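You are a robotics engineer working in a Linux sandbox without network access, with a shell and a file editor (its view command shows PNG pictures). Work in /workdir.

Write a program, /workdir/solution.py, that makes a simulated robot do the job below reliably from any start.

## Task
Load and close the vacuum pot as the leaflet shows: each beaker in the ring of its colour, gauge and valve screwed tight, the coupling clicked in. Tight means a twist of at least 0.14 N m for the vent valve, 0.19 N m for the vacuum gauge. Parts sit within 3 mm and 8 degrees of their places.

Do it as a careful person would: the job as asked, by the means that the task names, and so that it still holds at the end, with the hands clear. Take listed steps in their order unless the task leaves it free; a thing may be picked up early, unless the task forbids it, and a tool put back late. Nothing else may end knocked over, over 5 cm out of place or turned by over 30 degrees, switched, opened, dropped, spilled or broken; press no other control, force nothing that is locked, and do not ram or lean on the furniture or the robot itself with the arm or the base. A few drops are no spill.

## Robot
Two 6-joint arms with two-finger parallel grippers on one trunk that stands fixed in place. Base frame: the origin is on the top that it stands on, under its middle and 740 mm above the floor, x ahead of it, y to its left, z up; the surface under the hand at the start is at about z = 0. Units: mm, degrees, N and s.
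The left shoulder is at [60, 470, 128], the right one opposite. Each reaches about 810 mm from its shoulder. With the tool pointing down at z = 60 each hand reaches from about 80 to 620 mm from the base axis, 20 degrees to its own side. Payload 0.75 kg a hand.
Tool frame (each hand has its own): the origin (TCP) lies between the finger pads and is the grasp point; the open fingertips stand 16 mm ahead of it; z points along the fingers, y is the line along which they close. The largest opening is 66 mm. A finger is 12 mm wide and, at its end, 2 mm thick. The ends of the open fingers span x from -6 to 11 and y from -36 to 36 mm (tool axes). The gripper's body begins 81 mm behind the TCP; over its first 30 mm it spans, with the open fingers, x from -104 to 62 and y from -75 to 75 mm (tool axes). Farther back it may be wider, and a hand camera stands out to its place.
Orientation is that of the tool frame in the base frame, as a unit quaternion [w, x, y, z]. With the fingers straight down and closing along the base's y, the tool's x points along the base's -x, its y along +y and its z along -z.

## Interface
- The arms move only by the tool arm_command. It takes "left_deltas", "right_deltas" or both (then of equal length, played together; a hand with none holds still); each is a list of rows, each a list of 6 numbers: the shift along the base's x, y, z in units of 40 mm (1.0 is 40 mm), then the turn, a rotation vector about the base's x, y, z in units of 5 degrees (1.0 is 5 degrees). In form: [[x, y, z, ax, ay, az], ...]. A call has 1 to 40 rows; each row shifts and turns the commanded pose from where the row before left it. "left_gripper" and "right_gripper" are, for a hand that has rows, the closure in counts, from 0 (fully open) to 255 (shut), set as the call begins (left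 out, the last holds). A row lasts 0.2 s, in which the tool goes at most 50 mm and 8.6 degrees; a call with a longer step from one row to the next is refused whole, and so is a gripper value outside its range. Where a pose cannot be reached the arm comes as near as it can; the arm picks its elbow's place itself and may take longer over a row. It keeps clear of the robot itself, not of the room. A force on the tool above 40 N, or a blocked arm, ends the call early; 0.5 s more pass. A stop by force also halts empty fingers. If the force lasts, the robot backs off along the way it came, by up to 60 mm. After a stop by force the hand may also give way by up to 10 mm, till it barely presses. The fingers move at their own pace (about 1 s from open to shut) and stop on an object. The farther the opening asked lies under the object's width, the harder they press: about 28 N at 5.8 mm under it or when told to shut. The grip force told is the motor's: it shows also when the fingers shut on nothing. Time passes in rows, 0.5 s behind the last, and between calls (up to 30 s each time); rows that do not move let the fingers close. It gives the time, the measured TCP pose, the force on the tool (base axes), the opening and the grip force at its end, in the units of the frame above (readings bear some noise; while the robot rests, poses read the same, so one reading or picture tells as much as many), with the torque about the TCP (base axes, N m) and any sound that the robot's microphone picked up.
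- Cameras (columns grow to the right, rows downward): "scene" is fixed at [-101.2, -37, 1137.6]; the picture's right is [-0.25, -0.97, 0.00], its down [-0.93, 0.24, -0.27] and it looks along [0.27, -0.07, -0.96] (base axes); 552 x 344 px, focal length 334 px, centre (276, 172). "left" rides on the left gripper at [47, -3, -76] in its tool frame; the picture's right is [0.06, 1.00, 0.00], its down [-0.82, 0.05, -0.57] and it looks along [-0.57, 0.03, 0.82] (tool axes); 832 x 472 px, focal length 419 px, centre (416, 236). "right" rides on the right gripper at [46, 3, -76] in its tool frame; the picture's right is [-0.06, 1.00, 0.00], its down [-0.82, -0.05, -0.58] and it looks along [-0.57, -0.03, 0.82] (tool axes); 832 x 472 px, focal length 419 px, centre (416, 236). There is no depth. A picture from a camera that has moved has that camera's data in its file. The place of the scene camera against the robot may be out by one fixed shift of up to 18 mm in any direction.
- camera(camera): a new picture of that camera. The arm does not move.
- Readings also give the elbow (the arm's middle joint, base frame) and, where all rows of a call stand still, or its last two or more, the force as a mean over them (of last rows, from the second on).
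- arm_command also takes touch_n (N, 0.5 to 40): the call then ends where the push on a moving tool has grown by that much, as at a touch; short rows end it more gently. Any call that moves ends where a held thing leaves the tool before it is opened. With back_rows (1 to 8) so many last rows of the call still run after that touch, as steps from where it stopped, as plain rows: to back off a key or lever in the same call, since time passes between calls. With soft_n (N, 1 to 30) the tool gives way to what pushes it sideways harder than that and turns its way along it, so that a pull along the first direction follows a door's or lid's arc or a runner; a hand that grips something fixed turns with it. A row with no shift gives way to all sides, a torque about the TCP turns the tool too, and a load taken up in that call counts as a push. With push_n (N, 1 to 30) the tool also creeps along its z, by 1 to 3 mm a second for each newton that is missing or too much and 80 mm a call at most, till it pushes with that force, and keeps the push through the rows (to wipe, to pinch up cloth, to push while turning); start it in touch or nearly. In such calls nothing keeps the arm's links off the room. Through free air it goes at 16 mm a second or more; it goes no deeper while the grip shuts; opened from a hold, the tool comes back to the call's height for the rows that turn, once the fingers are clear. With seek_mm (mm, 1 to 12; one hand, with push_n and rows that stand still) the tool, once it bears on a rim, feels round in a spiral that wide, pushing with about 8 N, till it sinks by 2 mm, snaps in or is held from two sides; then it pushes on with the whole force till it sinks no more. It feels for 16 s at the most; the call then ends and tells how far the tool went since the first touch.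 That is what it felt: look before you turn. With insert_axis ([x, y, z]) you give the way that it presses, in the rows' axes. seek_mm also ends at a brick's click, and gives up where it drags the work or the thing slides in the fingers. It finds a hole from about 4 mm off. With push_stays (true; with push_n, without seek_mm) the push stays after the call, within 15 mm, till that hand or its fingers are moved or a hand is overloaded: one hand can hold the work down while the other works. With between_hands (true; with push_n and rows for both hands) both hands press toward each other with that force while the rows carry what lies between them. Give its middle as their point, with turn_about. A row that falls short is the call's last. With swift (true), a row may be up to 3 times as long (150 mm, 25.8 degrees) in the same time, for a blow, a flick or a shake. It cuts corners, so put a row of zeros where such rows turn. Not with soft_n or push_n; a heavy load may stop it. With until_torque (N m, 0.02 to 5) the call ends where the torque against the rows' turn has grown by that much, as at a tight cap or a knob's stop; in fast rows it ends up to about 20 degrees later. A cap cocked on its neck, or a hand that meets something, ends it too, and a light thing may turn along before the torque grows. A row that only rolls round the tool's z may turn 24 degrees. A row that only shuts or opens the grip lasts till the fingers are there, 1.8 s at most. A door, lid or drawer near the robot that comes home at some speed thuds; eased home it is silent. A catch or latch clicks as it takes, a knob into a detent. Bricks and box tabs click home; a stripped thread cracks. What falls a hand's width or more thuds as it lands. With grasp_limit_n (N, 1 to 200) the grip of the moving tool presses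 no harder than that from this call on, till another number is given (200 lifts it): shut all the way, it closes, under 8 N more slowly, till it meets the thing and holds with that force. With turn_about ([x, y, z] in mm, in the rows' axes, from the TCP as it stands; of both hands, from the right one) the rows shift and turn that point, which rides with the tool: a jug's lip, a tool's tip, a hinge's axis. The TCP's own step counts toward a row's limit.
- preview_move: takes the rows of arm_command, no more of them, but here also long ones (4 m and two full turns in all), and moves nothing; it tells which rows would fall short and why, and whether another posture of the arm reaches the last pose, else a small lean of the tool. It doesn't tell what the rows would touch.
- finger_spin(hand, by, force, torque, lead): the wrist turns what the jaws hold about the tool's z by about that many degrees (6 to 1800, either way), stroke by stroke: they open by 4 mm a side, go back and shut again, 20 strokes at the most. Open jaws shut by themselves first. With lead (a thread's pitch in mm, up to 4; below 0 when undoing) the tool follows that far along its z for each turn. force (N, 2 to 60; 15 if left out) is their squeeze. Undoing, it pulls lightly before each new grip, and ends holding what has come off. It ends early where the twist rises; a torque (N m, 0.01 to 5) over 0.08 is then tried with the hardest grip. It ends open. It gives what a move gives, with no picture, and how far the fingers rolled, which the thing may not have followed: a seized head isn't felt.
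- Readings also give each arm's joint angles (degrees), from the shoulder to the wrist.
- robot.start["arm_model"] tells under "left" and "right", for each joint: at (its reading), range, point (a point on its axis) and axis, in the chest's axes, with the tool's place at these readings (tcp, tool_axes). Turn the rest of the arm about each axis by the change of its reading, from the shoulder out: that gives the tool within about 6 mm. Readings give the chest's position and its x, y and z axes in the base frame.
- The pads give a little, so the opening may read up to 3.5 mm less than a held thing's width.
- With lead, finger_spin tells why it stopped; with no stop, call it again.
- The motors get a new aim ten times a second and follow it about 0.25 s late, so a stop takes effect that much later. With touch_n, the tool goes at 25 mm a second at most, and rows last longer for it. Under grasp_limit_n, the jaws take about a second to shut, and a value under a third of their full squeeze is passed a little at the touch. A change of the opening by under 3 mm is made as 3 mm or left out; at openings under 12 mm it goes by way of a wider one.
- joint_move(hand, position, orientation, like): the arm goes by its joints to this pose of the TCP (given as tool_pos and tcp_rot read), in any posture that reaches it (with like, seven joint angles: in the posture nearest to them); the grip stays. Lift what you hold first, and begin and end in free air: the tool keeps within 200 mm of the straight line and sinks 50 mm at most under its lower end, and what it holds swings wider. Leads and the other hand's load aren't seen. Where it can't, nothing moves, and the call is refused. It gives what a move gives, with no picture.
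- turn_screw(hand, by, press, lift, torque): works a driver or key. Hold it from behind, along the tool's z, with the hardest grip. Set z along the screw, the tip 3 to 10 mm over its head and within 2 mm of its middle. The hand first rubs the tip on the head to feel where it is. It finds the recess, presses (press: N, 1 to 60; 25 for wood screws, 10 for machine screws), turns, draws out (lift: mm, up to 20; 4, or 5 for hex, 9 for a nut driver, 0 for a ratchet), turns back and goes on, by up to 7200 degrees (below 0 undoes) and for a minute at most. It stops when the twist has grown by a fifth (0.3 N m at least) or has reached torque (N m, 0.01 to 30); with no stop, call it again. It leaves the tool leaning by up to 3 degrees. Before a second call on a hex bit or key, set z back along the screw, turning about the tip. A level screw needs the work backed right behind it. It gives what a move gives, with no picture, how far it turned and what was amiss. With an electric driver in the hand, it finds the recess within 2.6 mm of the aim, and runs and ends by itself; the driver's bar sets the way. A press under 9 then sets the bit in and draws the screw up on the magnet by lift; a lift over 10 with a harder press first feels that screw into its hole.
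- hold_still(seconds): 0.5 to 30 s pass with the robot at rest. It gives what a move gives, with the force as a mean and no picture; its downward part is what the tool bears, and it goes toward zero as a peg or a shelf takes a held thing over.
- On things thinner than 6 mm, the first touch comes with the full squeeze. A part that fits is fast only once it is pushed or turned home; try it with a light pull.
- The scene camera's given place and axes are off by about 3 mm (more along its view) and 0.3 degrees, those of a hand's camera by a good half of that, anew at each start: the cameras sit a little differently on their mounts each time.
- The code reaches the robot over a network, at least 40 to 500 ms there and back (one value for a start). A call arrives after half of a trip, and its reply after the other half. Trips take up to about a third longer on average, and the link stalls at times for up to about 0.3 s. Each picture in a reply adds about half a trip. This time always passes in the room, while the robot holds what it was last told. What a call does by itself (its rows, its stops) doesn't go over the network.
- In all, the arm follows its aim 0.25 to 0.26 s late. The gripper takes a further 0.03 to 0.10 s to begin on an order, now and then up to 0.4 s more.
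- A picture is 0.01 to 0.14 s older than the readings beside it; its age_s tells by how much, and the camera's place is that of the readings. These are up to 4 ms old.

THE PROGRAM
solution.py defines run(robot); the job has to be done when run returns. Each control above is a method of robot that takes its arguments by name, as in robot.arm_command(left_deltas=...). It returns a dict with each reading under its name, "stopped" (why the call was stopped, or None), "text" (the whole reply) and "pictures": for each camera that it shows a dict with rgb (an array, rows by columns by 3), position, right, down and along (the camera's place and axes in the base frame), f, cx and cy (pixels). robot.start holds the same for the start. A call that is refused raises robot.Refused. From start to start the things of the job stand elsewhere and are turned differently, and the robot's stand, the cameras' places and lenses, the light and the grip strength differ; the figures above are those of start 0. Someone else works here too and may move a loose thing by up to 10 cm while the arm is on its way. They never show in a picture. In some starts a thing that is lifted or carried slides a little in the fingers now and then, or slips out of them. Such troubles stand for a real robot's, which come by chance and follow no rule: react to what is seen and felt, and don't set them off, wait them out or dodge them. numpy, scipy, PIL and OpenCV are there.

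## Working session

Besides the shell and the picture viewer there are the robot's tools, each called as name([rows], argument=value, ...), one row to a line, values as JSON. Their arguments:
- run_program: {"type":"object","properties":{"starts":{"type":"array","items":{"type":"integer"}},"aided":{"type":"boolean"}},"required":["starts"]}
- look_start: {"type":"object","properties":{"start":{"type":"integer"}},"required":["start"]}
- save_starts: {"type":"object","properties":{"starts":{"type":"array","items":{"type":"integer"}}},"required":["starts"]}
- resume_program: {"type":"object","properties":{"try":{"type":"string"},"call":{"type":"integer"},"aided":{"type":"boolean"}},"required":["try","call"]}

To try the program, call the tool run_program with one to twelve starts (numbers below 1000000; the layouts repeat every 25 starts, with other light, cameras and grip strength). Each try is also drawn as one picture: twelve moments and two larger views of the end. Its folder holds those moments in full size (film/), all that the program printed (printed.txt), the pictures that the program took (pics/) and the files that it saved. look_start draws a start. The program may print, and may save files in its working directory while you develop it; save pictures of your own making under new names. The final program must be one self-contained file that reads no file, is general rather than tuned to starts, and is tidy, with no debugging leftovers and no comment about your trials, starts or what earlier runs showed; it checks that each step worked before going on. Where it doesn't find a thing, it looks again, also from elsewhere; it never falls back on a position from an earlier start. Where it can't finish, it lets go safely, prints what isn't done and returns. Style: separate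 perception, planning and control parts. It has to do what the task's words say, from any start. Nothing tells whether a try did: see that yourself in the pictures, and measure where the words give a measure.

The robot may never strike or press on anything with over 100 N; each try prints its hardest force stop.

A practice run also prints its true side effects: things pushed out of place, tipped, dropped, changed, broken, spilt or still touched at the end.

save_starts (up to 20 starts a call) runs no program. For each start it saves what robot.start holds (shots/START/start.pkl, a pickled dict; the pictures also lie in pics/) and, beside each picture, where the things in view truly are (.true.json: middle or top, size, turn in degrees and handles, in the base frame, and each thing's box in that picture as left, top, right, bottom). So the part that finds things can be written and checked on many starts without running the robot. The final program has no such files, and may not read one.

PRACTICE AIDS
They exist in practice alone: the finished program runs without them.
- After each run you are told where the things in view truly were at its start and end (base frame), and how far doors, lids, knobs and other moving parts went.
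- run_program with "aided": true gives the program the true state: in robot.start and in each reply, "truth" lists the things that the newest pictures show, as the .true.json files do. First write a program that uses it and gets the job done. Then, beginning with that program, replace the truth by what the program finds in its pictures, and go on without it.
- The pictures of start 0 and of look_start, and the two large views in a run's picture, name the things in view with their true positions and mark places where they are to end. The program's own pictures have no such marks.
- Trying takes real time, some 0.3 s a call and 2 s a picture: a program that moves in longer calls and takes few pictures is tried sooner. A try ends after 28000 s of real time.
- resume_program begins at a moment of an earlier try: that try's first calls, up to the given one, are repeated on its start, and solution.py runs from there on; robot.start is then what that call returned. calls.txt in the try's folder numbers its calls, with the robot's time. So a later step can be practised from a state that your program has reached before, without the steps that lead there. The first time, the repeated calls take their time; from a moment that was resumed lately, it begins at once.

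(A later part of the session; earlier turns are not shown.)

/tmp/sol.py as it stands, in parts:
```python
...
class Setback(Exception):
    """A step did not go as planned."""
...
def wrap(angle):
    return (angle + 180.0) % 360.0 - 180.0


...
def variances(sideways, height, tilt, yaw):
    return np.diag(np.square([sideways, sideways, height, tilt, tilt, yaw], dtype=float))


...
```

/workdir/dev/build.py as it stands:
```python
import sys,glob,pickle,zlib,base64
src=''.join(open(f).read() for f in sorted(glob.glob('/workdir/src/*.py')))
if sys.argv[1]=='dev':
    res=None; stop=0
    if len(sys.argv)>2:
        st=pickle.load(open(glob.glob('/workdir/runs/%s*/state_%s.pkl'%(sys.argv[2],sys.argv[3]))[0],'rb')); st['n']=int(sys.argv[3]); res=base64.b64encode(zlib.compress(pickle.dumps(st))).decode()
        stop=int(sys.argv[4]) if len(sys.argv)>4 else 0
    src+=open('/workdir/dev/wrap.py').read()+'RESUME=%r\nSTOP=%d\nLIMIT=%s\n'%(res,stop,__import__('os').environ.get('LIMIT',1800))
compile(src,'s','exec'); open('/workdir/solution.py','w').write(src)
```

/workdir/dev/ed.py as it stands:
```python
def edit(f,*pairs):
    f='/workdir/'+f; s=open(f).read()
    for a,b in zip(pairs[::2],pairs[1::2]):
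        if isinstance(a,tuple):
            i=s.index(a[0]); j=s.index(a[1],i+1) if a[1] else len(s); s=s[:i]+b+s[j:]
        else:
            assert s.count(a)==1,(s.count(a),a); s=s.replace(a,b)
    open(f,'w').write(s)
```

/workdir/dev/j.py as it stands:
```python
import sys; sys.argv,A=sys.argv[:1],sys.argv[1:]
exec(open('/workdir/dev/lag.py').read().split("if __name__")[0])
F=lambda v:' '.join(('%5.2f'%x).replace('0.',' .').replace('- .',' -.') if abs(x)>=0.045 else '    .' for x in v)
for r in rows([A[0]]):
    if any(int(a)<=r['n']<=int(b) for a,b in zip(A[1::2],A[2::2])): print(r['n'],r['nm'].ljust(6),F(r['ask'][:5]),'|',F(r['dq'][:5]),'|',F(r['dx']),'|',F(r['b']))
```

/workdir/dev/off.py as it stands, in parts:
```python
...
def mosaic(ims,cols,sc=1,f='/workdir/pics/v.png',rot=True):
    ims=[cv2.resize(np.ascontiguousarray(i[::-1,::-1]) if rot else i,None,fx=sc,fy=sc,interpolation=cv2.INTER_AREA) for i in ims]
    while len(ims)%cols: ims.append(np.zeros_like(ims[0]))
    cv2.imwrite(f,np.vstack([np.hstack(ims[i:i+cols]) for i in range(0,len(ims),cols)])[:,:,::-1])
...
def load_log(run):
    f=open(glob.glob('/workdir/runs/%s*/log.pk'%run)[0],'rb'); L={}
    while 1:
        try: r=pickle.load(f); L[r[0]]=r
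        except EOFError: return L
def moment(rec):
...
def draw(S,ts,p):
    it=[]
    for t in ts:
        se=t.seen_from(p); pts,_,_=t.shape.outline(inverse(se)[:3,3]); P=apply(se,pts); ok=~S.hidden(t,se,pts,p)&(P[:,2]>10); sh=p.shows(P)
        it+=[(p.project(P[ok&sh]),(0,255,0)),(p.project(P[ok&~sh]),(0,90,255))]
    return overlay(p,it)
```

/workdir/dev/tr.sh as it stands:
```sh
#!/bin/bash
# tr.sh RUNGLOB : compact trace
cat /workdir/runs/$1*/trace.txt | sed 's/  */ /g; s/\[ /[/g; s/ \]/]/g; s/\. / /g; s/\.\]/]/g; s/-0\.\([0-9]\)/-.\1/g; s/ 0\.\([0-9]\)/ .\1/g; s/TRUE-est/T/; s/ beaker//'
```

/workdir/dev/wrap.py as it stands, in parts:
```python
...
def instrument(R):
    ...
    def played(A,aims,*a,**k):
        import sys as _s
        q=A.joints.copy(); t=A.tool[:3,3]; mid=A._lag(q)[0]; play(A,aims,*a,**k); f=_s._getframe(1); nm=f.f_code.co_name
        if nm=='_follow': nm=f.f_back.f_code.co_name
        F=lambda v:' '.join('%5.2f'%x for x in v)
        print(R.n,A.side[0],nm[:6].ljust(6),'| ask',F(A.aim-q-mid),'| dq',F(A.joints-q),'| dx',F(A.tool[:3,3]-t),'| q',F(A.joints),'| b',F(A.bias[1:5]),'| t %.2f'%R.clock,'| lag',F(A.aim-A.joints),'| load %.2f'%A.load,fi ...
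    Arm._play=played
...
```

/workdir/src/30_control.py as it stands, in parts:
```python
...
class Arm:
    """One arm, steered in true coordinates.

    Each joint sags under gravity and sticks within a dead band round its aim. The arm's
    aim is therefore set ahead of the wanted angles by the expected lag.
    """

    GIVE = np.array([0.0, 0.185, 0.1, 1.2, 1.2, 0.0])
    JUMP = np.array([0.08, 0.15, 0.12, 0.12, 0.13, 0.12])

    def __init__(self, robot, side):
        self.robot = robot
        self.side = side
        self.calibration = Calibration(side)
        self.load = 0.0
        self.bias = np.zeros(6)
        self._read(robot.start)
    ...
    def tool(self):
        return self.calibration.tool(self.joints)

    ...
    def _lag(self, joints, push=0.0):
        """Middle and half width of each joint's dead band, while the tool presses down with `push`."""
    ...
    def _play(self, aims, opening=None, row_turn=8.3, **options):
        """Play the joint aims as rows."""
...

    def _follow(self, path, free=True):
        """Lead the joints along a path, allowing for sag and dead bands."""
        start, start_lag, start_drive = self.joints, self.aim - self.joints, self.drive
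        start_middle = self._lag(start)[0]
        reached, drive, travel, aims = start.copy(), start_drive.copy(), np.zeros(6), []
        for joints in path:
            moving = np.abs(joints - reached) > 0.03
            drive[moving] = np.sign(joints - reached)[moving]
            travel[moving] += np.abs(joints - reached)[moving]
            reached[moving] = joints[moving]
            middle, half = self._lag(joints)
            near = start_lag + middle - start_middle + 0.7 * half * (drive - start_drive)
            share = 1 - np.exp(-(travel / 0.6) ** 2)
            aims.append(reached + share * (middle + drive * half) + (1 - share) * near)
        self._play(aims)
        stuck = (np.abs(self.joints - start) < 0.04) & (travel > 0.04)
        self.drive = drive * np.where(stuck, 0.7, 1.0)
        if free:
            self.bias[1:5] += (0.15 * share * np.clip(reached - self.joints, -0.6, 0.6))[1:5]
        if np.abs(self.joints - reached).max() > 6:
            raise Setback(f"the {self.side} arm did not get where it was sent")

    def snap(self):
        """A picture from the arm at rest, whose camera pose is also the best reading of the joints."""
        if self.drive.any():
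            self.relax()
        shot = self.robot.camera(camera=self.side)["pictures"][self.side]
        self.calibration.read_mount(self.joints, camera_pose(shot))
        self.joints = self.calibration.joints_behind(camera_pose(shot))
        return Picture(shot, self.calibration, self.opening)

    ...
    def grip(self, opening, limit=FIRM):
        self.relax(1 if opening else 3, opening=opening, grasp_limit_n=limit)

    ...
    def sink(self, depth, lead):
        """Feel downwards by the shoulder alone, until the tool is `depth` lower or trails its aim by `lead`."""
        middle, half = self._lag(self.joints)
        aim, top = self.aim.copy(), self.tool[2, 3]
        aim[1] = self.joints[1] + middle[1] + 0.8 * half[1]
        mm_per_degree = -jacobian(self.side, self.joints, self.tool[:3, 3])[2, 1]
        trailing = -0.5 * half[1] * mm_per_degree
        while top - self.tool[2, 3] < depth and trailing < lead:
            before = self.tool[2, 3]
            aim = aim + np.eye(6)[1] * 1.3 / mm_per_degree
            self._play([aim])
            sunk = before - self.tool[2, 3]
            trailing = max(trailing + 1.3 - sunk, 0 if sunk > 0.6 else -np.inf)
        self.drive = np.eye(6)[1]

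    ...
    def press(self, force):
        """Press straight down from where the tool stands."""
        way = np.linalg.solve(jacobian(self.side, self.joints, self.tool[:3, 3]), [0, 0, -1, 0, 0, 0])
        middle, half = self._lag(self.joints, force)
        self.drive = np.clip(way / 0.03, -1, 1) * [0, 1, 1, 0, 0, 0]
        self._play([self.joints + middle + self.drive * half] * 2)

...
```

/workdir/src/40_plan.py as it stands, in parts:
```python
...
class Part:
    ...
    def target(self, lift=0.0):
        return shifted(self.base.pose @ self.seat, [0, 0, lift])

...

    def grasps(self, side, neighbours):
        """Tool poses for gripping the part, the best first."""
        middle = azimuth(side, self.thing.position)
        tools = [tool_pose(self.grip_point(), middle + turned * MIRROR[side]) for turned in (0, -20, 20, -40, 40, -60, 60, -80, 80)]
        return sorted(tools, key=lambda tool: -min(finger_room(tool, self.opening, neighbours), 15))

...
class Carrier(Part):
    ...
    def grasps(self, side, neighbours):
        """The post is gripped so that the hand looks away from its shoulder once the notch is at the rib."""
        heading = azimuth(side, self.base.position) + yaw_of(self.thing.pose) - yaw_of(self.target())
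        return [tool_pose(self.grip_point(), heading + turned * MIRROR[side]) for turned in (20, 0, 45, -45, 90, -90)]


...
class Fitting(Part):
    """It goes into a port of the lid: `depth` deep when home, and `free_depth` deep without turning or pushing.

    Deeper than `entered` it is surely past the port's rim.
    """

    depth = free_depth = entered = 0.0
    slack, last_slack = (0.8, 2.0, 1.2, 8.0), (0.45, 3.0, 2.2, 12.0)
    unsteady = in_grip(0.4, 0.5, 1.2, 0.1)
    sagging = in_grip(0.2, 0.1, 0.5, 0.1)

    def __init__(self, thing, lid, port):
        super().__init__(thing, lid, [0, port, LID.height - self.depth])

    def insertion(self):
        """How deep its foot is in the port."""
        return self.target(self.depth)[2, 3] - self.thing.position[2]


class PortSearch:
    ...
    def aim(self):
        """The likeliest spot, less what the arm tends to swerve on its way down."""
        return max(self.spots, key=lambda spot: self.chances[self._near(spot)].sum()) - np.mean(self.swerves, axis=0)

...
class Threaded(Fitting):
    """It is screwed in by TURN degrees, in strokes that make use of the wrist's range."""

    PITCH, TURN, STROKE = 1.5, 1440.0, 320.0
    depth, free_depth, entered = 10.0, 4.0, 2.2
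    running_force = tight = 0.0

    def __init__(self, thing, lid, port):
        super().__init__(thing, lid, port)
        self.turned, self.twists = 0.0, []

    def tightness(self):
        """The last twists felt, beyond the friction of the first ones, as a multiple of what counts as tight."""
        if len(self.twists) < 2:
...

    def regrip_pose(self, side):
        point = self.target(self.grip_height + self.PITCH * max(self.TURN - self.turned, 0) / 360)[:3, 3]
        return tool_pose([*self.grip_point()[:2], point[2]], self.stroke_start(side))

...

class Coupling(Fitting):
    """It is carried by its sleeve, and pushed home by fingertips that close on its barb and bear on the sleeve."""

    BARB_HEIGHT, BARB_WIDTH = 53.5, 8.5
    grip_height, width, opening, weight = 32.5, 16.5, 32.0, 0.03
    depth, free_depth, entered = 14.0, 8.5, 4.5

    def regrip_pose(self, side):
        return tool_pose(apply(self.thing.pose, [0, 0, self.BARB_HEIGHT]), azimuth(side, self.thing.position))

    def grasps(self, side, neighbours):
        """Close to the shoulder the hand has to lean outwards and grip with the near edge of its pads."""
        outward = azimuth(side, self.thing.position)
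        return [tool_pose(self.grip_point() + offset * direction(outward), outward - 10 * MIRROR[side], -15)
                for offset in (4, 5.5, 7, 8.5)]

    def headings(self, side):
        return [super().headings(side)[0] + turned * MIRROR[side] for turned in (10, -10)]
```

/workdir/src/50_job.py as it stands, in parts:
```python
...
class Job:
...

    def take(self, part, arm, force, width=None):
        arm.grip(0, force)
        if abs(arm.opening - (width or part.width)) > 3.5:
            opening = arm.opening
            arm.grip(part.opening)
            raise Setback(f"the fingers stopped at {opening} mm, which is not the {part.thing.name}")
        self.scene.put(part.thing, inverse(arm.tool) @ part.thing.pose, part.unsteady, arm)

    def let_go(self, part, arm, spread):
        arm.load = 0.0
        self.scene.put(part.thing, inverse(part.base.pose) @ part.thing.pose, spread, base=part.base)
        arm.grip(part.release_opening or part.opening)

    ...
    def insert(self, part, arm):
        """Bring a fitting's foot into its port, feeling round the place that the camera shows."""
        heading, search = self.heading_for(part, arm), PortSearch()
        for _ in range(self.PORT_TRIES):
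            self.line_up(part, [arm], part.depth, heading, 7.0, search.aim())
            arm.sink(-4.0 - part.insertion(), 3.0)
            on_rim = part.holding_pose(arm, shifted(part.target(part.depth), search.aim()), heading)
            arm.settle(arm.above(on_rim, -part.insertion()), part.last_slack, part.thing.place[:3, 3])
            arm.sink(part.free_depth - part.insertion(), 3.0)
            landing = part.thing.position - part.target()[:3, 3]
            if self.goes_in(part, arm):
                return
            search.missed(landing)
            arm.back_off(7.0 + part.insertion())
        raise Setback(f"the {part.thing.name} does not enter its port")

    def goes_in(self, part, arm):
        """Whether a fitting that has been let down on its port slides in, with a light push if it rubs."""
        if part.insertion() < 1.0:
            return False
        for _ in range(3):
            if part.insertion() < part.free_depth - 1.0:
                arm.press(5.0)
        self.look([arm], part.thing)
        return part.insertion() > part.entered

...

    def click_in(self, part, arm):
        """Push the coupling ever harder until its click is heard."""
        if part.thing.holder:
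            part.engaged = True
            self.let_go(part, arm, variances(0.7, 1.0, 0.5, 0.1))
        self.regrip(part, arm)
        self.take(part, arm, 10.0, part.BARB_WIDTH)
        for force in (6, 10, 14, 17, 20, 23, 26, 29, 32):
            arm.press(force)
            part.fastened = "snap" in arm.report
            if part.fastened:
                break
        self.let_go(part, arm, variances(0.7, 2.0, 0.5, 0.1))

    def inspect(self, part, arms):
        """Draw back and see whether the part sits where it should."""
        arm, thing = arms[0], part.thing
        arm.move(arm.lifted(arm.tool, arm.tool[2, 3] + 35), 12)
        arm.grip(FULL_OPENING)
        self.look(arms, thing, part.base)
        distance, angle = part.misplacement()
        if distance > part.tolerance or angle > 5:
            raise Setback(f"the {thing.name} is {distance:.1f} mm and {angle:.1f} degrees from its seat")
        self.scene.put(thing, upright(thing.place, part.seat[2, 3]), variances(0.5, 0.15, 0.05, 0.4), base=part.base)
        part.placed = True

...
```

```bash
cd /workdir; dev/tr.sh 040 | grep -v "obs lid\|obs pot" | cut -c1-150 | head -90
```

```text
921 1159 CHECKPOINT 921 fit hose coupling
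921 1159 CHECKPOINT 921 insert hose coupling
921 1159 INSERT hose coupling real 1 
921 1159 LINE_UP hose coupling real 1 (14.0, 77.95981758422636, 7.0, array([0., 0., 0]))
922 1162 move r [43.7 -334.1 198.9] h87 f[-2 1 -9] tw0.01 w16.5 e [-.6 -.4 .1]
923 1166 move r [215.4 -85.3 200.1] h78 f[-6 -16 -7] tw0.00 w16.2 e [1.2 -.9 1.3]
925 1167 obs hose coupling H r #925 sup .68 n60 s3 [215.7 -88.8 168.7] tilt .4 T [-9.6 -3.2 .3] y0 t1 z169
926 1171 move r [214.5 -84.3 154.1] h78 f[1 3 6] tw0.03 w16.2 e [-.6 .3 2.5]
928 1172 obs hose coupling H r #928 sup .80 n60 s-0 [213.7 -87.5 121.5] tilt 1.1 T [-9.5 -3 -1] y0 t2 z121
936 1181 sink [5.4 3] r [213.9 -84.1 146.9] h78 f[-4 -10 -2] tw-.01 w16.2
940 1185 settle r [214.2 -84.5 147.3] h78 f[-1 -1 -4] tw-.05 w16.2 e [-.2 -.4 .4 -.4 .2 -0]
948 1192 sink [11.3 3] r [214.9 -84.2 141.3] h78 f[-1 -3 3] tw0.01 w16.2
949 1193 press [5] r [214.9 -84.2 141.1] h78 f[1 -3 3] tw0.01 w16.2
950 1194 press [5] r [214.9 -84.2 141] h78 f[-1 -2 4] tw-.02 w16.2
951 1195 press [5] r [214.8 -84.2 140.9] h78 f[-0 -1 5] tw0.00 w16.2
953 1196 obs hose coupling H r #953 sup .81 n62 s0 [214.7 -88.1 108.3] tilt 1.0 T [-9.7 -3.3 .2] y0 t0 z108
955 1199 back_off [10.9] r [213.7 -84.3 152.8] h78 f[5 13 1] tw0.03 w16.2
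955 1199 LINE_UP hose coupling real 69 (14.0, 77.95981758422636, 7.0, array([-.5, .5, 0]))
957 1200 obs hose coupling H r #957 sup .85 n61 s-0 [212.7 -87.3 121] tilt .8 T [-9.4 -2.4 -0] y0 t1 z121
963 1207 sink [4.9 3] r [212.2 -84.4 147.9] h78 f[-4 -9 -1] tw0.01 w16.2
970 1214 settle r [213.4 -83.8 149.1] h78 f[-0 -1 -4] tw0.01 w16.2 e [-.3 0 1.2 -.2 -.3 .1]
979 1222 sink [13 3] r [213.7 -80.9 144.4] h78 f[-5 -14 3] tw0.00 w16.2
981 1224 back_off [7.1] r [213.4 -80.9 150.2] h78 f[6 12 0] tw0.00 w16.2
981 1224 LINE_UP hose coupling real 109 (14.0, 77.95981758422636, 7.0, array([-.4, -.6, 0]))
982 1225 move r [213.1 -84.8 150.7] h78 f[4 17 1] tw-.02 w16.2 e [-1 .4 -.7]
984 1226 obs hose coupling H r #984 sup .77 n62 s0 [212.9 -88.8 118.3] tilt 1.0 T [-9.8 -2.7 -.3] y0 t1 z118
989 1232 sink [2.2 3] r [213 -84.9 147.7] h78 f[-2 -6 1] tw0.03 w16.2
990 1233 settle r [213.5 -85 147.6] h78 f[-2 -4 0] tw0.00 w16.2 e [-.3 0 -.1 .1 -.2 .3]
997 1239 sink [11.6 3] r [213.5 -84.8 144.4] h78 f[-1 -2 8] tw-.01 w16.2
999 1241 back_off [6.9] r [212.7 -85.2 150.4] h78 f[4 9 -2] tw0.00 w16.2
999 1241 LINE_UP hose coupling real 135 (14.0, 77.95981758422636, 7.0, array([0 , .1, 0]))
1001 1242 obs hose coupling H r #1001 sup .76 n62 s0 [211.9 -88.4 119] tilt .9 T [-9.6 -2.3 0] y0 t1 z119
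1004 1246 settle r [213.8 -84.5 151.2] h78 f[1 2 -1] tw0.05 w16.5 e [-0 .3 0 0 -.2 0]
1006 1247 obs hose coupling H r #1006 sup .78 n65 s1 [213 -88.1 118.9] tilt .9 T [-9.7 -2.6 .1] y0 t1 z119
1011 1254 sink [2.9 3] r [212 -84.6 146.5] h78 f[-5 -15 -4] tw0.01 w16.5
1013 1256 settle r [214 -84.2 146.3] h78 f[-2 -9 -0] tw0.03 w16.5 e [0.1 -.1 -.2 -.3 -.7 .2]
1020 1262 sink [10.4 3] r [214.1 -82.3 144.3] h78 f[-4 -12 4] tw-.03 w16.5
1022 1264 back_off [7.1] r [213.3 -82.1 150.4] h78 f[4 9 -2] tw0.02 w16.5
1022 1264 LINE_UP hose coupling real 170 (14.0, 77.95981758422636, 7.0, array([-.1, -.4, 0]))
1023 1264 move r [212.5 -84.3 151.5] h78 f[5 16 1] tw-.02 w16.5 e [-1.7 .8 .2]
1025 1265 obs hose coupling H r #1025 sup .76 n66 s-0 [211.8 -87.6 118.3] tilt 1.2 T [-9.5 -2.9 .2] y0 t2 z118
1028 1270 settle r [214.6 -85.5 151.5] h78 f[0 2 -2] tw-.02 w16.5 e [0.7 -.3 .2 .1 -.5 -.3]
1030 1271 obs hose coupling H r #1030 sup .75 n64 s-0 [214.3 -88.5 118.9] tilt 1.4 T [-9.9 -3 .1] y0 t2 z119
1035 1277 sink [3 3] r [213.1 -85.1 147.6] h78 f[-2 -8 -0] tw0.00 w16.5
1036 1278 settle r [214 -85.3 147.7] h78 f[-1 -2 3] tw-.02 w16.5 e [-0 -.3 .1 -0 -.7 -.3]
1046 1287 sink [11.8 3] r [214.8 -84.6 140.7] h78 f[0 -1 7] tw0.02 w16.5
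1047 1288 press [5] r [214.7 -84.6 140.5] h77 f[1 -2 7] tw0.00 w16.5
1048 1289 press [5] r [214.7 -84.6 140.4] h77 f[1 -1 6] tw0.01 w16.5
1049 1290 press [5] r [214.7 -84.6 140.3] h78 f[1 -3 6] tw-.01 w16.5
1051 1291 obs hose coupling H r #1051 sup .75 n63 s-0 [214.7 -88.2 107.8] tilt .9 T [-9.4 -3 .2] y0 t1 z108
1053 1294 back_off [11.2] r [214.3 -84.4 151.7] h77 f[6 15 1] tw-.02 w16.5
1053 1294 LINE_UP hose coupling real 221 (14.0, 77.95981758422636, 7.0, array([-.4, -0 , 0]))
1055 1295 obs hose coupling H r #1055 sup .78 n65 s-0 [214 -87 119.8] tilt 2.0 T [-9.3 -2.5 -.3] y0 t2 z119
1060 1302 sink [3.8 3] r [213.4 -83.4 147.6] h77 f[-4 -9 -1] tw0.01 w16.5
1061 1303 settle r [213.7 -84.5 147.3] h77 f[-2 -9 -2] tw0.01 w16.5 e [-.2 -.2 -.2 -.2 -1.3 -.5]
1070 1311 sink [11.5 3] r [214.2 -84.2 140.5] h77 f[-1 -5 5] tw0.01 w16.5
1071 1312 press [5] r [214.4 -84.3 139.8] h77 f[4 5 10] tw0.02 w16.5
1072 1313 press [5] r [214.4 -84.3 139.6] h77 f[2 5 10] tw-.02 w16.5
1073 1314 press [5] r [214.4 -84.4 139.4] h77 f[3 5 10] tw0.02 w16.5
1075 1315 obs hose coupling H r #1075 sup .75 n64 s0 [214.5 -88.4 107.2] tilt 1.7 T [-9.9 -3 -.2] y0 t2 z107
1075 1315 CHECKPOINT 1075 click_in hose coupling
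1075 1315 CLICK_IN hose coupling real 253 
1076 1318 grip [32] r [214 -84.2 139.4] h77 f[3 6 2] tw0.01 w32.7
1077 1318 obs hose coupling r #1077 sup .87 n102 s13 [214.4 -88.3 110] tilt 2.0 T [-9.5 -3 -.5] y0 t2 z109
1078 1321 move r [211 -87.1 161.8] h68 f[5 14 1] tw0.05 w32.7 e [-1.7 .7 -1.7]
1080 1322 obs hose coupling r #1080 sup .81 n106 s-0 [214.3 -88.4 110.2] tilt 2.0 T [-9.4 -2.8 -.7] y0 t2 z109
1083 1326 settle r [213 -88 163.6] h67 f[3 4 -3] tw0.01 w32.7 e [0.5 -.1 -.1 .1 -.4 -.7]
1084 1327 grip [0 10] r [212.1 -87.8 163.9] h67 f[0 2 0] tw0.02 w18.1
1085 1328 grip [32] r [211.7 -87.5 164] h67 f[1 1 2] tw-.02 w32.1
1085 1328 SETBACK the fingers stopped at 18.1 mm, which is not the hose coupling
1085 1328 RECOVER hose coupling real 263 
1087 1330 back_off [12] r [210.5 -87.5 174.5] h67 f[4 12 2] tw0.00 w32.1
1087 1330 CHECKPOINT 1087 click_in hose coupling
1087 1330 CLICK_IN hose coupling real 264 
1089 1331 obs hose coupling r #1089 sup .89 n106 s-0 [214.1 -88.4 110.5] tilt 2.0 T [-9.2 -2.7 -1] y0 t2 z109
1090 1333 move r [210.7 -87.5 163.7] h68 f[-6 -13 -4] tw0.00 w32.1 e [-1.6 .6 -.2]
1092 1334 obs hose coupling r #1092 sup .84 n107 s0 [214.5 -88.4 110.5] tilt 2.0 T [-9.5 -2.8 -1] y0 t2 z109
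1094 1337 settle r [212.4 -87.7 163.7] h68 f[1 4 1] tw-.03 w32.1 e [-.2 .3 -.3 0 -.2 -.2]
1095 1338 grip [0 10] r [211.6 -87.4 163.7] h67 f[1 2 1] tw0.01 w17.0
1096 1339 grip [32] r [210.6 -87.1 164] h67 f[1 2 0] tw0.03 w32.1
1096 1339 SETBACK the fingers stopped at 17.0 mm, which is not the hose coupling
1096 1339 RECOVER hose coupling real 271 
1098 1341 back_off [12] r [208.7 -87.5 174.8] h68 f[3 9 0] tw-.03 w32.1
1098 1341 CHECKPOINT 1098 click_in hose coupling
1098 1341 CLICK_IN hose coupling real 272 
1100 1342 obs hose coupling r #1100 sup .90 n105 s-2 [214.2 -88.3 110.7] tilt 2.0 T [-9.3 -2.8 -1.2] y0 t2 z109
1101 1344 move r [210.4 -87.3 164.6] h68 f[-5 -9 -2] tw0.01 w32.1 e [-2 .7 .5]
1103 1345 obs hose coupling r #1103 sup .79 n107 s-0 [214.2 -88.3 110.7] tilt 2.1 T [-9.3 -2.9 -1.2] y0 t2 z109
1105 1348 settle r [212 -87.9 164.3] h68 f[-0 2 1] tw0.03 w32.1 e [-.3 .1 .1 .1 -.2 -.3]
1106 1349 grip [0 10] r [211.1 -87.1 164.2] h68 f[3 5 2] tw0.01 w15.7
```

```bash
cd /workdir; export OMP_NUM_THREADS=1 OPENBLAS_NUM_THREADS=1; dev/tr.sh 040 | grep -v "obs lid\|obs pot" | cut -c1-150 | sed -n 91,125p; sed -n 1082,1087p runs/040*/calls.txt; cat > /tmp/t.py <<'E'
exec(open('/workdir/dev/off.py').read())
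L=load_log('040'); ims=[]
for n in (1077,1092):
    S,T,p=moment(L[n]); ims.append(draw(S,[T['coupling'],T['lid'],T['gauge']],p))
mosaic(ims,1)
E
python /tmp/t.py
```

```text
1107 1350 grip [32] r [210.5 -86.9 164.2] h67 f[3 6 2] tw0.03 w32.7
1107 1350 SETBACK the fingers stopped at 15.7 mm, which is not the hose coupling
1107 1350 RECOVER hose coupling real 280 
1109 1352 back_off [12] r [209.2 -87.6 175.3] h67 f[3 9 -1] tw-.03 w32.7
1109 1352 CHECKPOINT 1109 click_in hose coupling
1109 1352 CLICK_IN hose coupling real 282 
1111 1353 obs hose coupling r #1111 NONE [214.2 -88.3 110.7] tilt 2.1 T [-13.3 -1.9 -2.7] y0 t11 z108
1111 1353 obs hose coupling r #1111 NONE [214.2 -88.3 110.7] tilt 2.1 T [-13.3 -1.9 -2.7] y0 t11 z108
1111 1353 SETBACK the hose coupling is not where it was
1111 1353 RECOVER hose coupling real 284 
1111 1353 FIND hose coupling
1112 1355 grip [66] r [208.1 -86.9 175.7] h67 f[1 1 1] tw0.02 w65.6
1113 1359 move r [39 -249.5 224.2] h-0 f[-0 10 4] tw-.06 w65.6 e [-2.9 1.2 -.2]
1116 1363 move r [149.4 -103.7 217.4] h70 f[-4 -13 -6] tw-.05 w65.6 e [-2 -.8 -.8]
1119 1367 move r [229.5 -102.4 183.8] h120 f[1 4 5] tw-.02 w65.6 e [-.2 .1 .2]
1123 1382 move r [155.8 -151.3 178.1] h-90 f[1 7 -2] tw0.07 w65.6 e [-2.4 2.3 .3]
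1126 1386 move r [59 -176.7 155.3] h-40 f[1 2 5] tw0.01 w65.6 e [-.8 1 .3]
1127 1387 move r [58.2 -176.4 126.9] h-40 f[0 1 5] tw-.04 w65.6 e [-1.5 1.2 .3]
1130 1389 move r [55.6 -175.9 153.5] h-40 f[1 0 -6] tw0.02 w65.6 e [-2 .9 -1.5]
1131 1392 move r [40.1 -249.8 225.1] h0 f[-1 9 4] tw-.10 w65.6 e [-1.8 .8 .7]
1134 1396 move r [106.4 -296.1 240.5] h60 f[-3 -8 -7] tw-.07 w65.6 e [-.9 -.8 .6]
1137 1400 move r [149.1 -104.8 219.2] h70 f[-3 -13 -5] tw-.01 w65.6 e [-2.3 -1.8 .9]
1140 1404 move r [228.6 -102.8 185] h120 f[-0 2 6] tw-.04 w65.6 e [-1.1 -.3 1.4]
1140 1404 Traceback (most recent call last):
 File "solution.py", line 1815, in run
 R.job=job; Job=lambda r:job; real_run(R)
 ~~~~~~~~^^^
 File "solution.py", line 1722, in run
 job.run()
 ~~~~~~~^^
 File "solution.py", line 1716, in run
 self.fit(part)
 ~~~~~~~~^^^^^^
 File "solution.py", line 1813, in <lambda>
 fit=job.fit; job.fit=lambda p:None if p.placed or (STOP and job.parts.index(p)>=STOP) else fit(p)
1082 1324.8 s arm_command
1083 1325.7 s arm_command
1084 1327.0 s arm_command
1085 1328.4 s arm_command
1086 1329.2 s arm_command
1087 1330.1 s arm_command
```

View /workdir/pics/v.png

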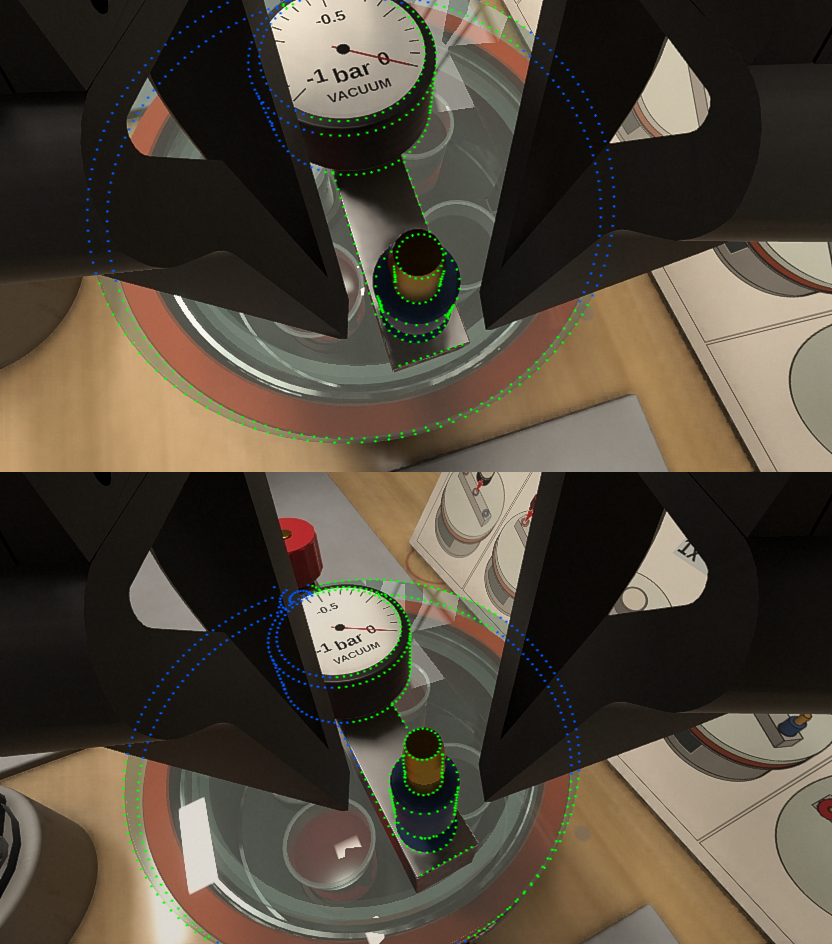

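```bash
cd /workdir; python dev/j.py 040 929 948 958 979 1007 1020
```

```text
929 sink    -.12   .92  -.13   .10   .05 |     .     .  -.09   .14   .21 |  -.43  -.19   .44 |  -.08  -.09     .  -.13
930 sink    -.10  1.08     .     .  -.16 |     .     .     .     .     . |   .10   .11  -.15 |  -.08  -.09     .  -.13
931 sink    -.09  1.22     .     .  -.17 |     .     .     .     .     . |     .     .     . |  -.08  -.09     .  -.13
932 sink    -.09  1.40     .     .  -.17 |     .   .07     .     .  -.12 |  -.09   .45  -.65 |  -.08  -.09     .  -.13
933 sink    -.12  1.51     .  -.05  -.05 |     .   .48     .     .   .08 |   .23     . -3.24 |  -.08  -.09     .  -.13
934 sink    -.09  1.22     .     .  -.13 |     .     .     .     .     . |     .     .     . |  -.08  -.09     .  -.13
935 sink    -.09  1.40     .     .  -.13 |     .     .     .     .     . |   .09     .  -.18 |  -.08  -.09     .  -.13
936 sink    -.08  1.56     .     .  -.12 |     .   .46     .     .     . |     .     . -3.28 |  -.08  -.09     .  -.13
937 nudge   -.08  1.10     .  -.28  -.17 |     .     .     .  -.23   .05 |   .76  -.34  -.07 |  -.08  -.09     .  -.13
938 nudge   -.08  -.30     .  -.05  -.22 |     .     .     .     .  -.10 |   .19   .30  -.10 |  -.08  -.09     .  -.13
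939 nudge   -.08  -.31     .   .36  -.12 |     .     .     .   .24     . |  -.94   .30     . |  -.08  -.09     .  -.13
940 nudge   -.10  -.30     .  -.29  -.12 |     .  -.05     .  -.09   .15 |   .29  -.67   .53 |  -.08  -.09     .  -.13
941 sink    -.08   .93     .  -.19  -.28 |     .     .     .  -.22  -.30 |  1.26   .55  -.29 |  -.08  -.09     .  -.13
942 sink       .  1.11     .     .     . |     .     .     .     .     . |   .09     .  -.18 |  -.08  -.09     .  -.13
943 sink       .  1.27     .     .     . |     .   .07     .     .     . |  -.08   .18  -.34 |  -.08  -.09     .  -.13
944 sink    -.06  1.38   .05   .05     . |     .   .45     .   .06   .25 |  -.24  -.71 -3.05 |  -.08  -.09     .  -.13
945 sink       .  1.12     .     .  -.23 |     .   .07     .     .     . |   .08     .  -.36 |  -.08  -.09     .  -.13
946 sink       .  1.23   .06     .  -.26 |     .     .     .     .  -.13 |   .18   .48  -.17 |  -.08  -.09     .  -.13
947 sink       .  1.39   .07     .  -.12 |     .   .23     .     .   .12 |  -.57  -.27 -1.61 |  -.08  -.09     .  -.13
948 sink    -.06  1.35   .05  -.05  -.25 |     .     .     .     .     . |     .   .07     . |  -.08  -.09     .  -.13
958 sink    -.17   .92  -.06   .12   .05 |   .05     .   .12   .18  -.07 | -1.02   .10  -.67 |  -.08  -.09     .  -.13
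959 sink    -.23  1.09  -.17  -.06   .12 |     .     .     .     .   .17 |  -.20  -.52     . |  -.08  -.09     .  -.13
960 sink    -.23  1.25  -.17  -.05  -.06 |     .     .     .     .     . |     .     .  -.09 |  -.08  -.09     .  -.13
961 sink    -.23  1.42  -.17  -.05  -.05 |     .   .24     .     .     . |   .16     . -1.60 |  -.08  -.09     .  -.13
962 sink    -.20  1.36  -.15  -.07  -.10 |     .   .22     .     .     . |   .10   .21 -1.57 |  -.08  -.09     .  -.13
963 sink    -.19  1.32  -.14  -.09  -.06 |     .   .24     .     .     . |   .33  -.11 -1.71 |  -.08  -.09     .  -.13
964 nudge   -.16  1.09  -.15  -.51  -.57 |   .05     .     .  -.18  -.27 |   .56   .70  -.43 |  -.08  -.09     .  -.13
965 nudge   -.20  1.07  -.17  -.55  -.30 |  -.12   .22  -.07  -.29     . |  1.83  -.37 -1.20 |  -.08  -.09     .  -.14
966 nudge   -.09  -.80  -.10   .30  -.33 |     .     .   .11  -.06  -.35 |   .20   .69  -.62 |  -.08  -.09     .  -.14
967 nudge   -.12 -1.25  -.22   .58   .51 |     .  -.41   .06   .45   .14 | -1.78  -.31  2.72 |  -.08  -.09     .  -.14
968 nudge   -.12  -.85  -.28  -.33   .38 |     .     .     .  -.37   .35 |   .94 -1.46   .43 |  -.08  -.09     .  -.13
969 nudge   -.11  -.86  -.25   .48  -.62 |     .  -.05     .   .07  -.08 |  -.12   .34   .27 |  -.08  -.09     .  -.13
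970 nudge   -.11  -.81  -.25   .53  -.73 |     .     .  -.05   .19  -.17 |  -.45   .96     . |  -.08  -.09     .  -.15
971 sink    -.12   .92  -.20   .33  -.55 |     .     .     .   .26  -.35 |  -.38  1.57     . |  -.08  -.09     .  -.15
972 sink    -.12  1.13  -.15   .07  -.20 |     .     .     .     .  -.05 |     .   .12   .06 |  -.08  -.09     .  -.15
973 sink    -.12  1.33  -.17   .07  -.15 |     .   .22  -.08     .     . |   .28   .32 -1.20 |  -.08  -.09     .  -.15
974 sink    -.11  1.30  -.08   .08  -.16 |     .   .11     .     .     . |     .     .  -.87 |  -.08  -.09     .  -.15
975 sink    -.12  1.37  -.10   .11  -.14 |     .     .     .     .     . |     .   .08  -.09 |  -.08  -.09     .  -.15
976 sink    -.12  1.53  -.09   .11  -.13 |     .   .27     .     .  -.29 |   .39   .97 -2.21 |  -.08  -.09     .  -.15
977 sink    -.10  1.45  -.10   .08   .16 |     .   .08     .     .   .12 |     .  -.24  -.36 |  -.08  -.09     .  -.15
978 sink    -.09  1.54  -.07   .08     . |     .     .     .     .   .05 |     .     .     . |  -.08  -.09     .  -.15
979 sink    -.09  1.70     .   .08     . |     .   .08  -.11     .   .11 |     .   .10     . |  -.08  -.09     .  -.15
1007 sink    -.08   .92  -.11     .     . |   .16     .  -.07  -.07  -.07 |  -.66   .82     . |  -.09  -.09     .  -.15
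1008 sink    -.24  1.07     .   .10   .05 |     .     .     .     .   .16 |  -.29  -.41     . |  -.09  -.09     .  -.15
1009 sink    -.25  1.23     .   .08  -.11 |     .     .     .     .     . |   .10     .  -.15 |  -.09  -.09     .  -.15
1010 sink    -.24  1.37     .   .08  -.13 |     .     .     .   .06     . |  -.12     .  -.18 |  -.09  -.09     .  -.15
1011 sink    -.22  1.54     .     .  -.12 |     .   .64     .     .   .12 |  -.21  -.19 -4.53 |  -.09  -.09     .  -.15
1012 nudge   -.24   .91     .  -.60  -.67 |     .     .     .  -.57  -.19 |  2.22   .10  -.15 |  -.09  -.09     .  -.15
1013 nudge   -.23   .88     .   .36  -.47 |     .     .     .   .10     . |  -.31   .28  -.07 |  -.09  -.09     .  -.15
1014 sink    -.23   .93     .   .26  -.44 |     .     .  -.05     .     . |     .   .14     . |  -.09  -.09     .  -.15
1015 sink    -.23  1.08   .06   .26  -.46 |     .     .     .     .  -.29 |   .22   .83  -.47 |  -.09  -.09     .  -.15
1016 sink    -.25  1.24     .   .26  -.17 |     .     .     .   .11  -.05 |  -.25   .10  -.31 |  -.09  -.09     .  -.15
1017 sink    -.23  1.41     .   .15  -.12 |     .   .05   .12     .  -.38 |   .13   .79 -1.21 |  -.09  -.09     .  -.15
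1018 sink    -.25  1.54  -.12   .15   .26 |     .     .     .     .     . |   .07  -.06     . |  -.09  -.09     .  -.15
1019 sink    -.25  1.70  -.11   .17   .23 |     .     .     .     .     . |     .     .     . |  -.09  -.09     .  -.15
1020 sink    -.25  1.88  -.11   .17   .23 |     .   .12  -.17     .   .19 |     .   .13     . |  -.09  -.09     .  -.15
```

```bash
cd /workdir; cat > /tmp/e.py <<'E'
import sys; sys.path.insert(0,'/workdir/dev')
from ed import edit
edit('src/30_control.py',
('    def _follow(self, path, free=True):','    def snap('),
'''    def _follow(self, path, free=True):
        """Lead the joints along a path, allowing for sag and dead bands.

        The dead bands of shoulder and elbow are wide and roughly known, so their short steps start from
        the lag that they have. A move in `free` air tells where the dead bands truly lie.
        """
        start, start_lag, start_drive = self.joints, self.aim - self.joints, self.drive
        start_middle = self._lag(start)[0]
        reached, drive, travel, aims = start.copy(), start_drive * self.LOADED, np.zeros(6), []
        for joints in path:
            moving = np.abs(joints - reached) > 0.03
            drive[moving] = np.sign(joints - reached)[moving]
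            travel[moving] += np.abs(joints - reached)[moving]
            reached[moving] = joints[moving]
            middle, half = self._lag(joints)
            near = start_lag + middle - start_middle + 0.7 * half * (drive - start_drive)
            share = self.LOADED * np.exp(-(travel / 0.6) ** 2)
            aims.append(reached + share * near + (1 - share) * (middle + drive * half))
        self._play(aims + aims[-1:])
        moved = self.joints - start
        if np.abs(self.joints - reached).max() > 6:
            raise Setback(f"the {self.side} arm did not get where it was sent")
        self.drive = drive * np.where((np.abs(moved) < 0.04) & (travel > 0.04), 0.7, 1.0)
        if free:
            expected = middle + half * np.where(travel > 0.6, drive, np.sign(moved))
            self.bias += 0.2 * (np.abs(moved) > 0.12) * np.clip(self.aim - self.joints - expected, -0.6, 0.6)

''',
'''    JUMP = np.array''','''    LOADED = np.array([0.0, 1.0, 1.0, 0.0, 0.0, 0.0])
    JUMP = np.array''',
'''        aim, top = self.aim.copy(), self.tool[2, 3]
        aim[1] = self.joints[1] + middle[1] + 0.8 * half[1]
''','''        aim, top = self.joints + middle + 0.8 * half * np.eye(6)[1], self.tool[2, 3]
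''')
edit('src/40_plan.py',
('class Coupling(Fitting):','    def grasps(self, side, neighbours):\n        """Close'),
'''class Coupling(Fitting):
    """It is held by its barb, so that the fingertips can bear on its sleeve to push it home."""

    grip_height, width, opening, weight = 54.0, 8.5, 28.0, 0.03
    depth, free_depth, entered = 14.0, 4.0, 2.2

''',
'''    """It goes into a port of the lid: `depth` deep when home, and `free_depth` deep without turning or pushing.

    Deeper than `entered` it is surely past the port's rim.
    """

    depth = free_depth = entered = 0.0
''','''    """It goes into a port of the lid: `depth` deep when home, and FREE_DEPTH deep without turning or pushing."""

    FREE_DEPTH = 4.0
    depth = 0.0
''',
'    depth, free_depth, entered = 14.0, 4.0, 2.2\n','    depth = 14.0\n',
'    depth, free_depth, entered = 10.0, 4.0, 2.2\n','    depth = 10.0\n',
('    def regrip_pose(self, side):\n        point','        point = self.target('),'''    def regrip_pose(self, side):
        """Round the fitting as it stands, at the height that its turns so far have brought it to."""
''')
edit('src/50_job.py',
'''    def take(self, part, arm, force, width=None):
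        arm.grip(0, force)
        if abs(arm.opening - (width or part.width)) > 3.5:
''','''    def take(self, part, arm, force):
        for _ in range(3):
            arm.grip(0, force)
            if arm.opening < part.width + 1.5:
                break
        if abs(arm.opening - part.width) > 3.5:
''',
'arm.sink(part.free_depth - part.insertion(), 3.0)','arm.sink(part.FREE_DEPTH - part.insertion(), 3.0)',
'''            if part.insertion() < part.free_depth - 1.0:
                arm.press(5.0)''','''            if part.insertion() < part.FREE_DEPTH - 1.0:
                arm.press(5.0)''',
'return part.insertion() > part.entered','return part.insertion() > 0.55 * part.FREE_DEPTH',
'part.insertion() < part.free_depth - 1.0','part.insertion() < part.FREE_DEPTH - 1.0',
('    def click_in(self, part, arm):','    def inspect('),
'''    def click_in(self, part, arm):
        """Push the coupling ever harder until its click is heard."""
        for force in (8, 10, 12, 14, 16, 18, 20, 22, 24, 26, 28, 30):
            arm.press(force)
            if "snap" in arm.report:
                part.engaged = part.fastened = True
                self.let_go(part, arm, variances(0.7, 2.0, 0.5, 0.1))
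                return
        raise Setback(f"the {part.thing.name} does not click in")

''')
edit('dev/wrap.py',"F(A.bias[1:5])","F(A.bias[:5])")
E
python /tmp/e.py; LIMIT=220 python dev/build.py dev 038 899
```

```text
(no output)
```

resume_program(try="runs/038_start113", call=899, aided=true)

```text
start 113: the program ran to its end; ended at 1380 s after 221 calls; force stops 0; side effects: vp coupling is still touched; picture: runs/041_start113/film.png
truly, at the start (base frame, mm): vacuum pot middle [202.0, -32.0, 37.0], turned -88.0 degrees; beaker carrier middle [70.0, 166.0, 37.0], turned -88.0 degrees; red resin beaker middle [236.0, -311.0, 34.0], turned -90.0 degrees; red resin beaker middle [236.0, -239.0, 34.0], turned -90.0 degrees; grey resin beaker middle [164.0, -239.0, 34.0], turned -90.0 degrees; white resin beaker middle [164.0, -311.0, 34.0], turned -90.0 degrees; sealing ring middle [200.0, -275.0, 14.0], turned -90.0 degrees; acrylic lid middle [203.0, 289.0, 30.0], turned -88.0 degrees; vacuum gauge middle [35.0, -265.0, 36.0], turned -90.0 degrees; vent valve middle [35.0, -190.0, 36.0], turned -90.0 degrees; hose coupling middle [35.0, -340.0, 37.0], turned -90.0 degrees; vacuum pot leaflet middle [439.0, -7.0, 133.0], turned -87.0 degrees; vacuum lid board middle [145.0, 237.0, 4.0], turned -88.0 degrees; beaker board middle [150.0, -275.0, 13.0], turned -90.0 degrees
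truly, at the end (base frame, mm): vacuum pot middle [202.0, -32.0, 37.0], turned -88.0 degrees; beaker carrier middle [202.0, -34.0, 37.0], turned -88.0 degrees; red resin beaker middle [173.0, -65.0, 38.0], turned -84.0 degrees; red resin beaker middle [231.0, -1.0, 38.0], turned -101.0 degrees; grey resin beaker middle [234.0, -63.0, 38.0], turned -17.0 degrees; white resin beaker middle [170.0, -5.0, 38.0], turned -7.0 degrees; sealing ring middle [202.0, -32.0, 75.0], turned -86.0 degrees; acrylic lid middle [202.0, -33.0, 93.0], turned -87.0 degrees; vacuum gauge middle [202.0, -32.0, 126.0], turned 5.0 degrees; vent valve middle [199.0, 28.0, 124.0], turned -6.0 degrees; hose coupling middle [205.0, -94.0, 134.0], turned -98.0 degrees; beaker board middle [150.0, -275.0, 13.0], turned -90.0 degrees; vacuum pot leaflet middle [439.0, -7.0, 133.0], turned -87.0 degrees; vacuum lid board middle [145.0, 237.0, 4.0], turned -88.0 degrees
Setback: the hose coupling does not click in.
Setback: the hose coupling does not click in.
Setback: the hose coupling does not click in.
ide + "_deltas": rows[first:first + 40]}, **options)
  File "solution.py", line 868, in _order
    reply = control(**arguments)
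  File "solution.py", line 1738, in f
    if s.n-s.n0>LIMIT: raise SystemError('call limit')
                       ^^^^^^^^^^^^^^^^^^^^^^^^^^^^^^^
SystemError: call limit
```

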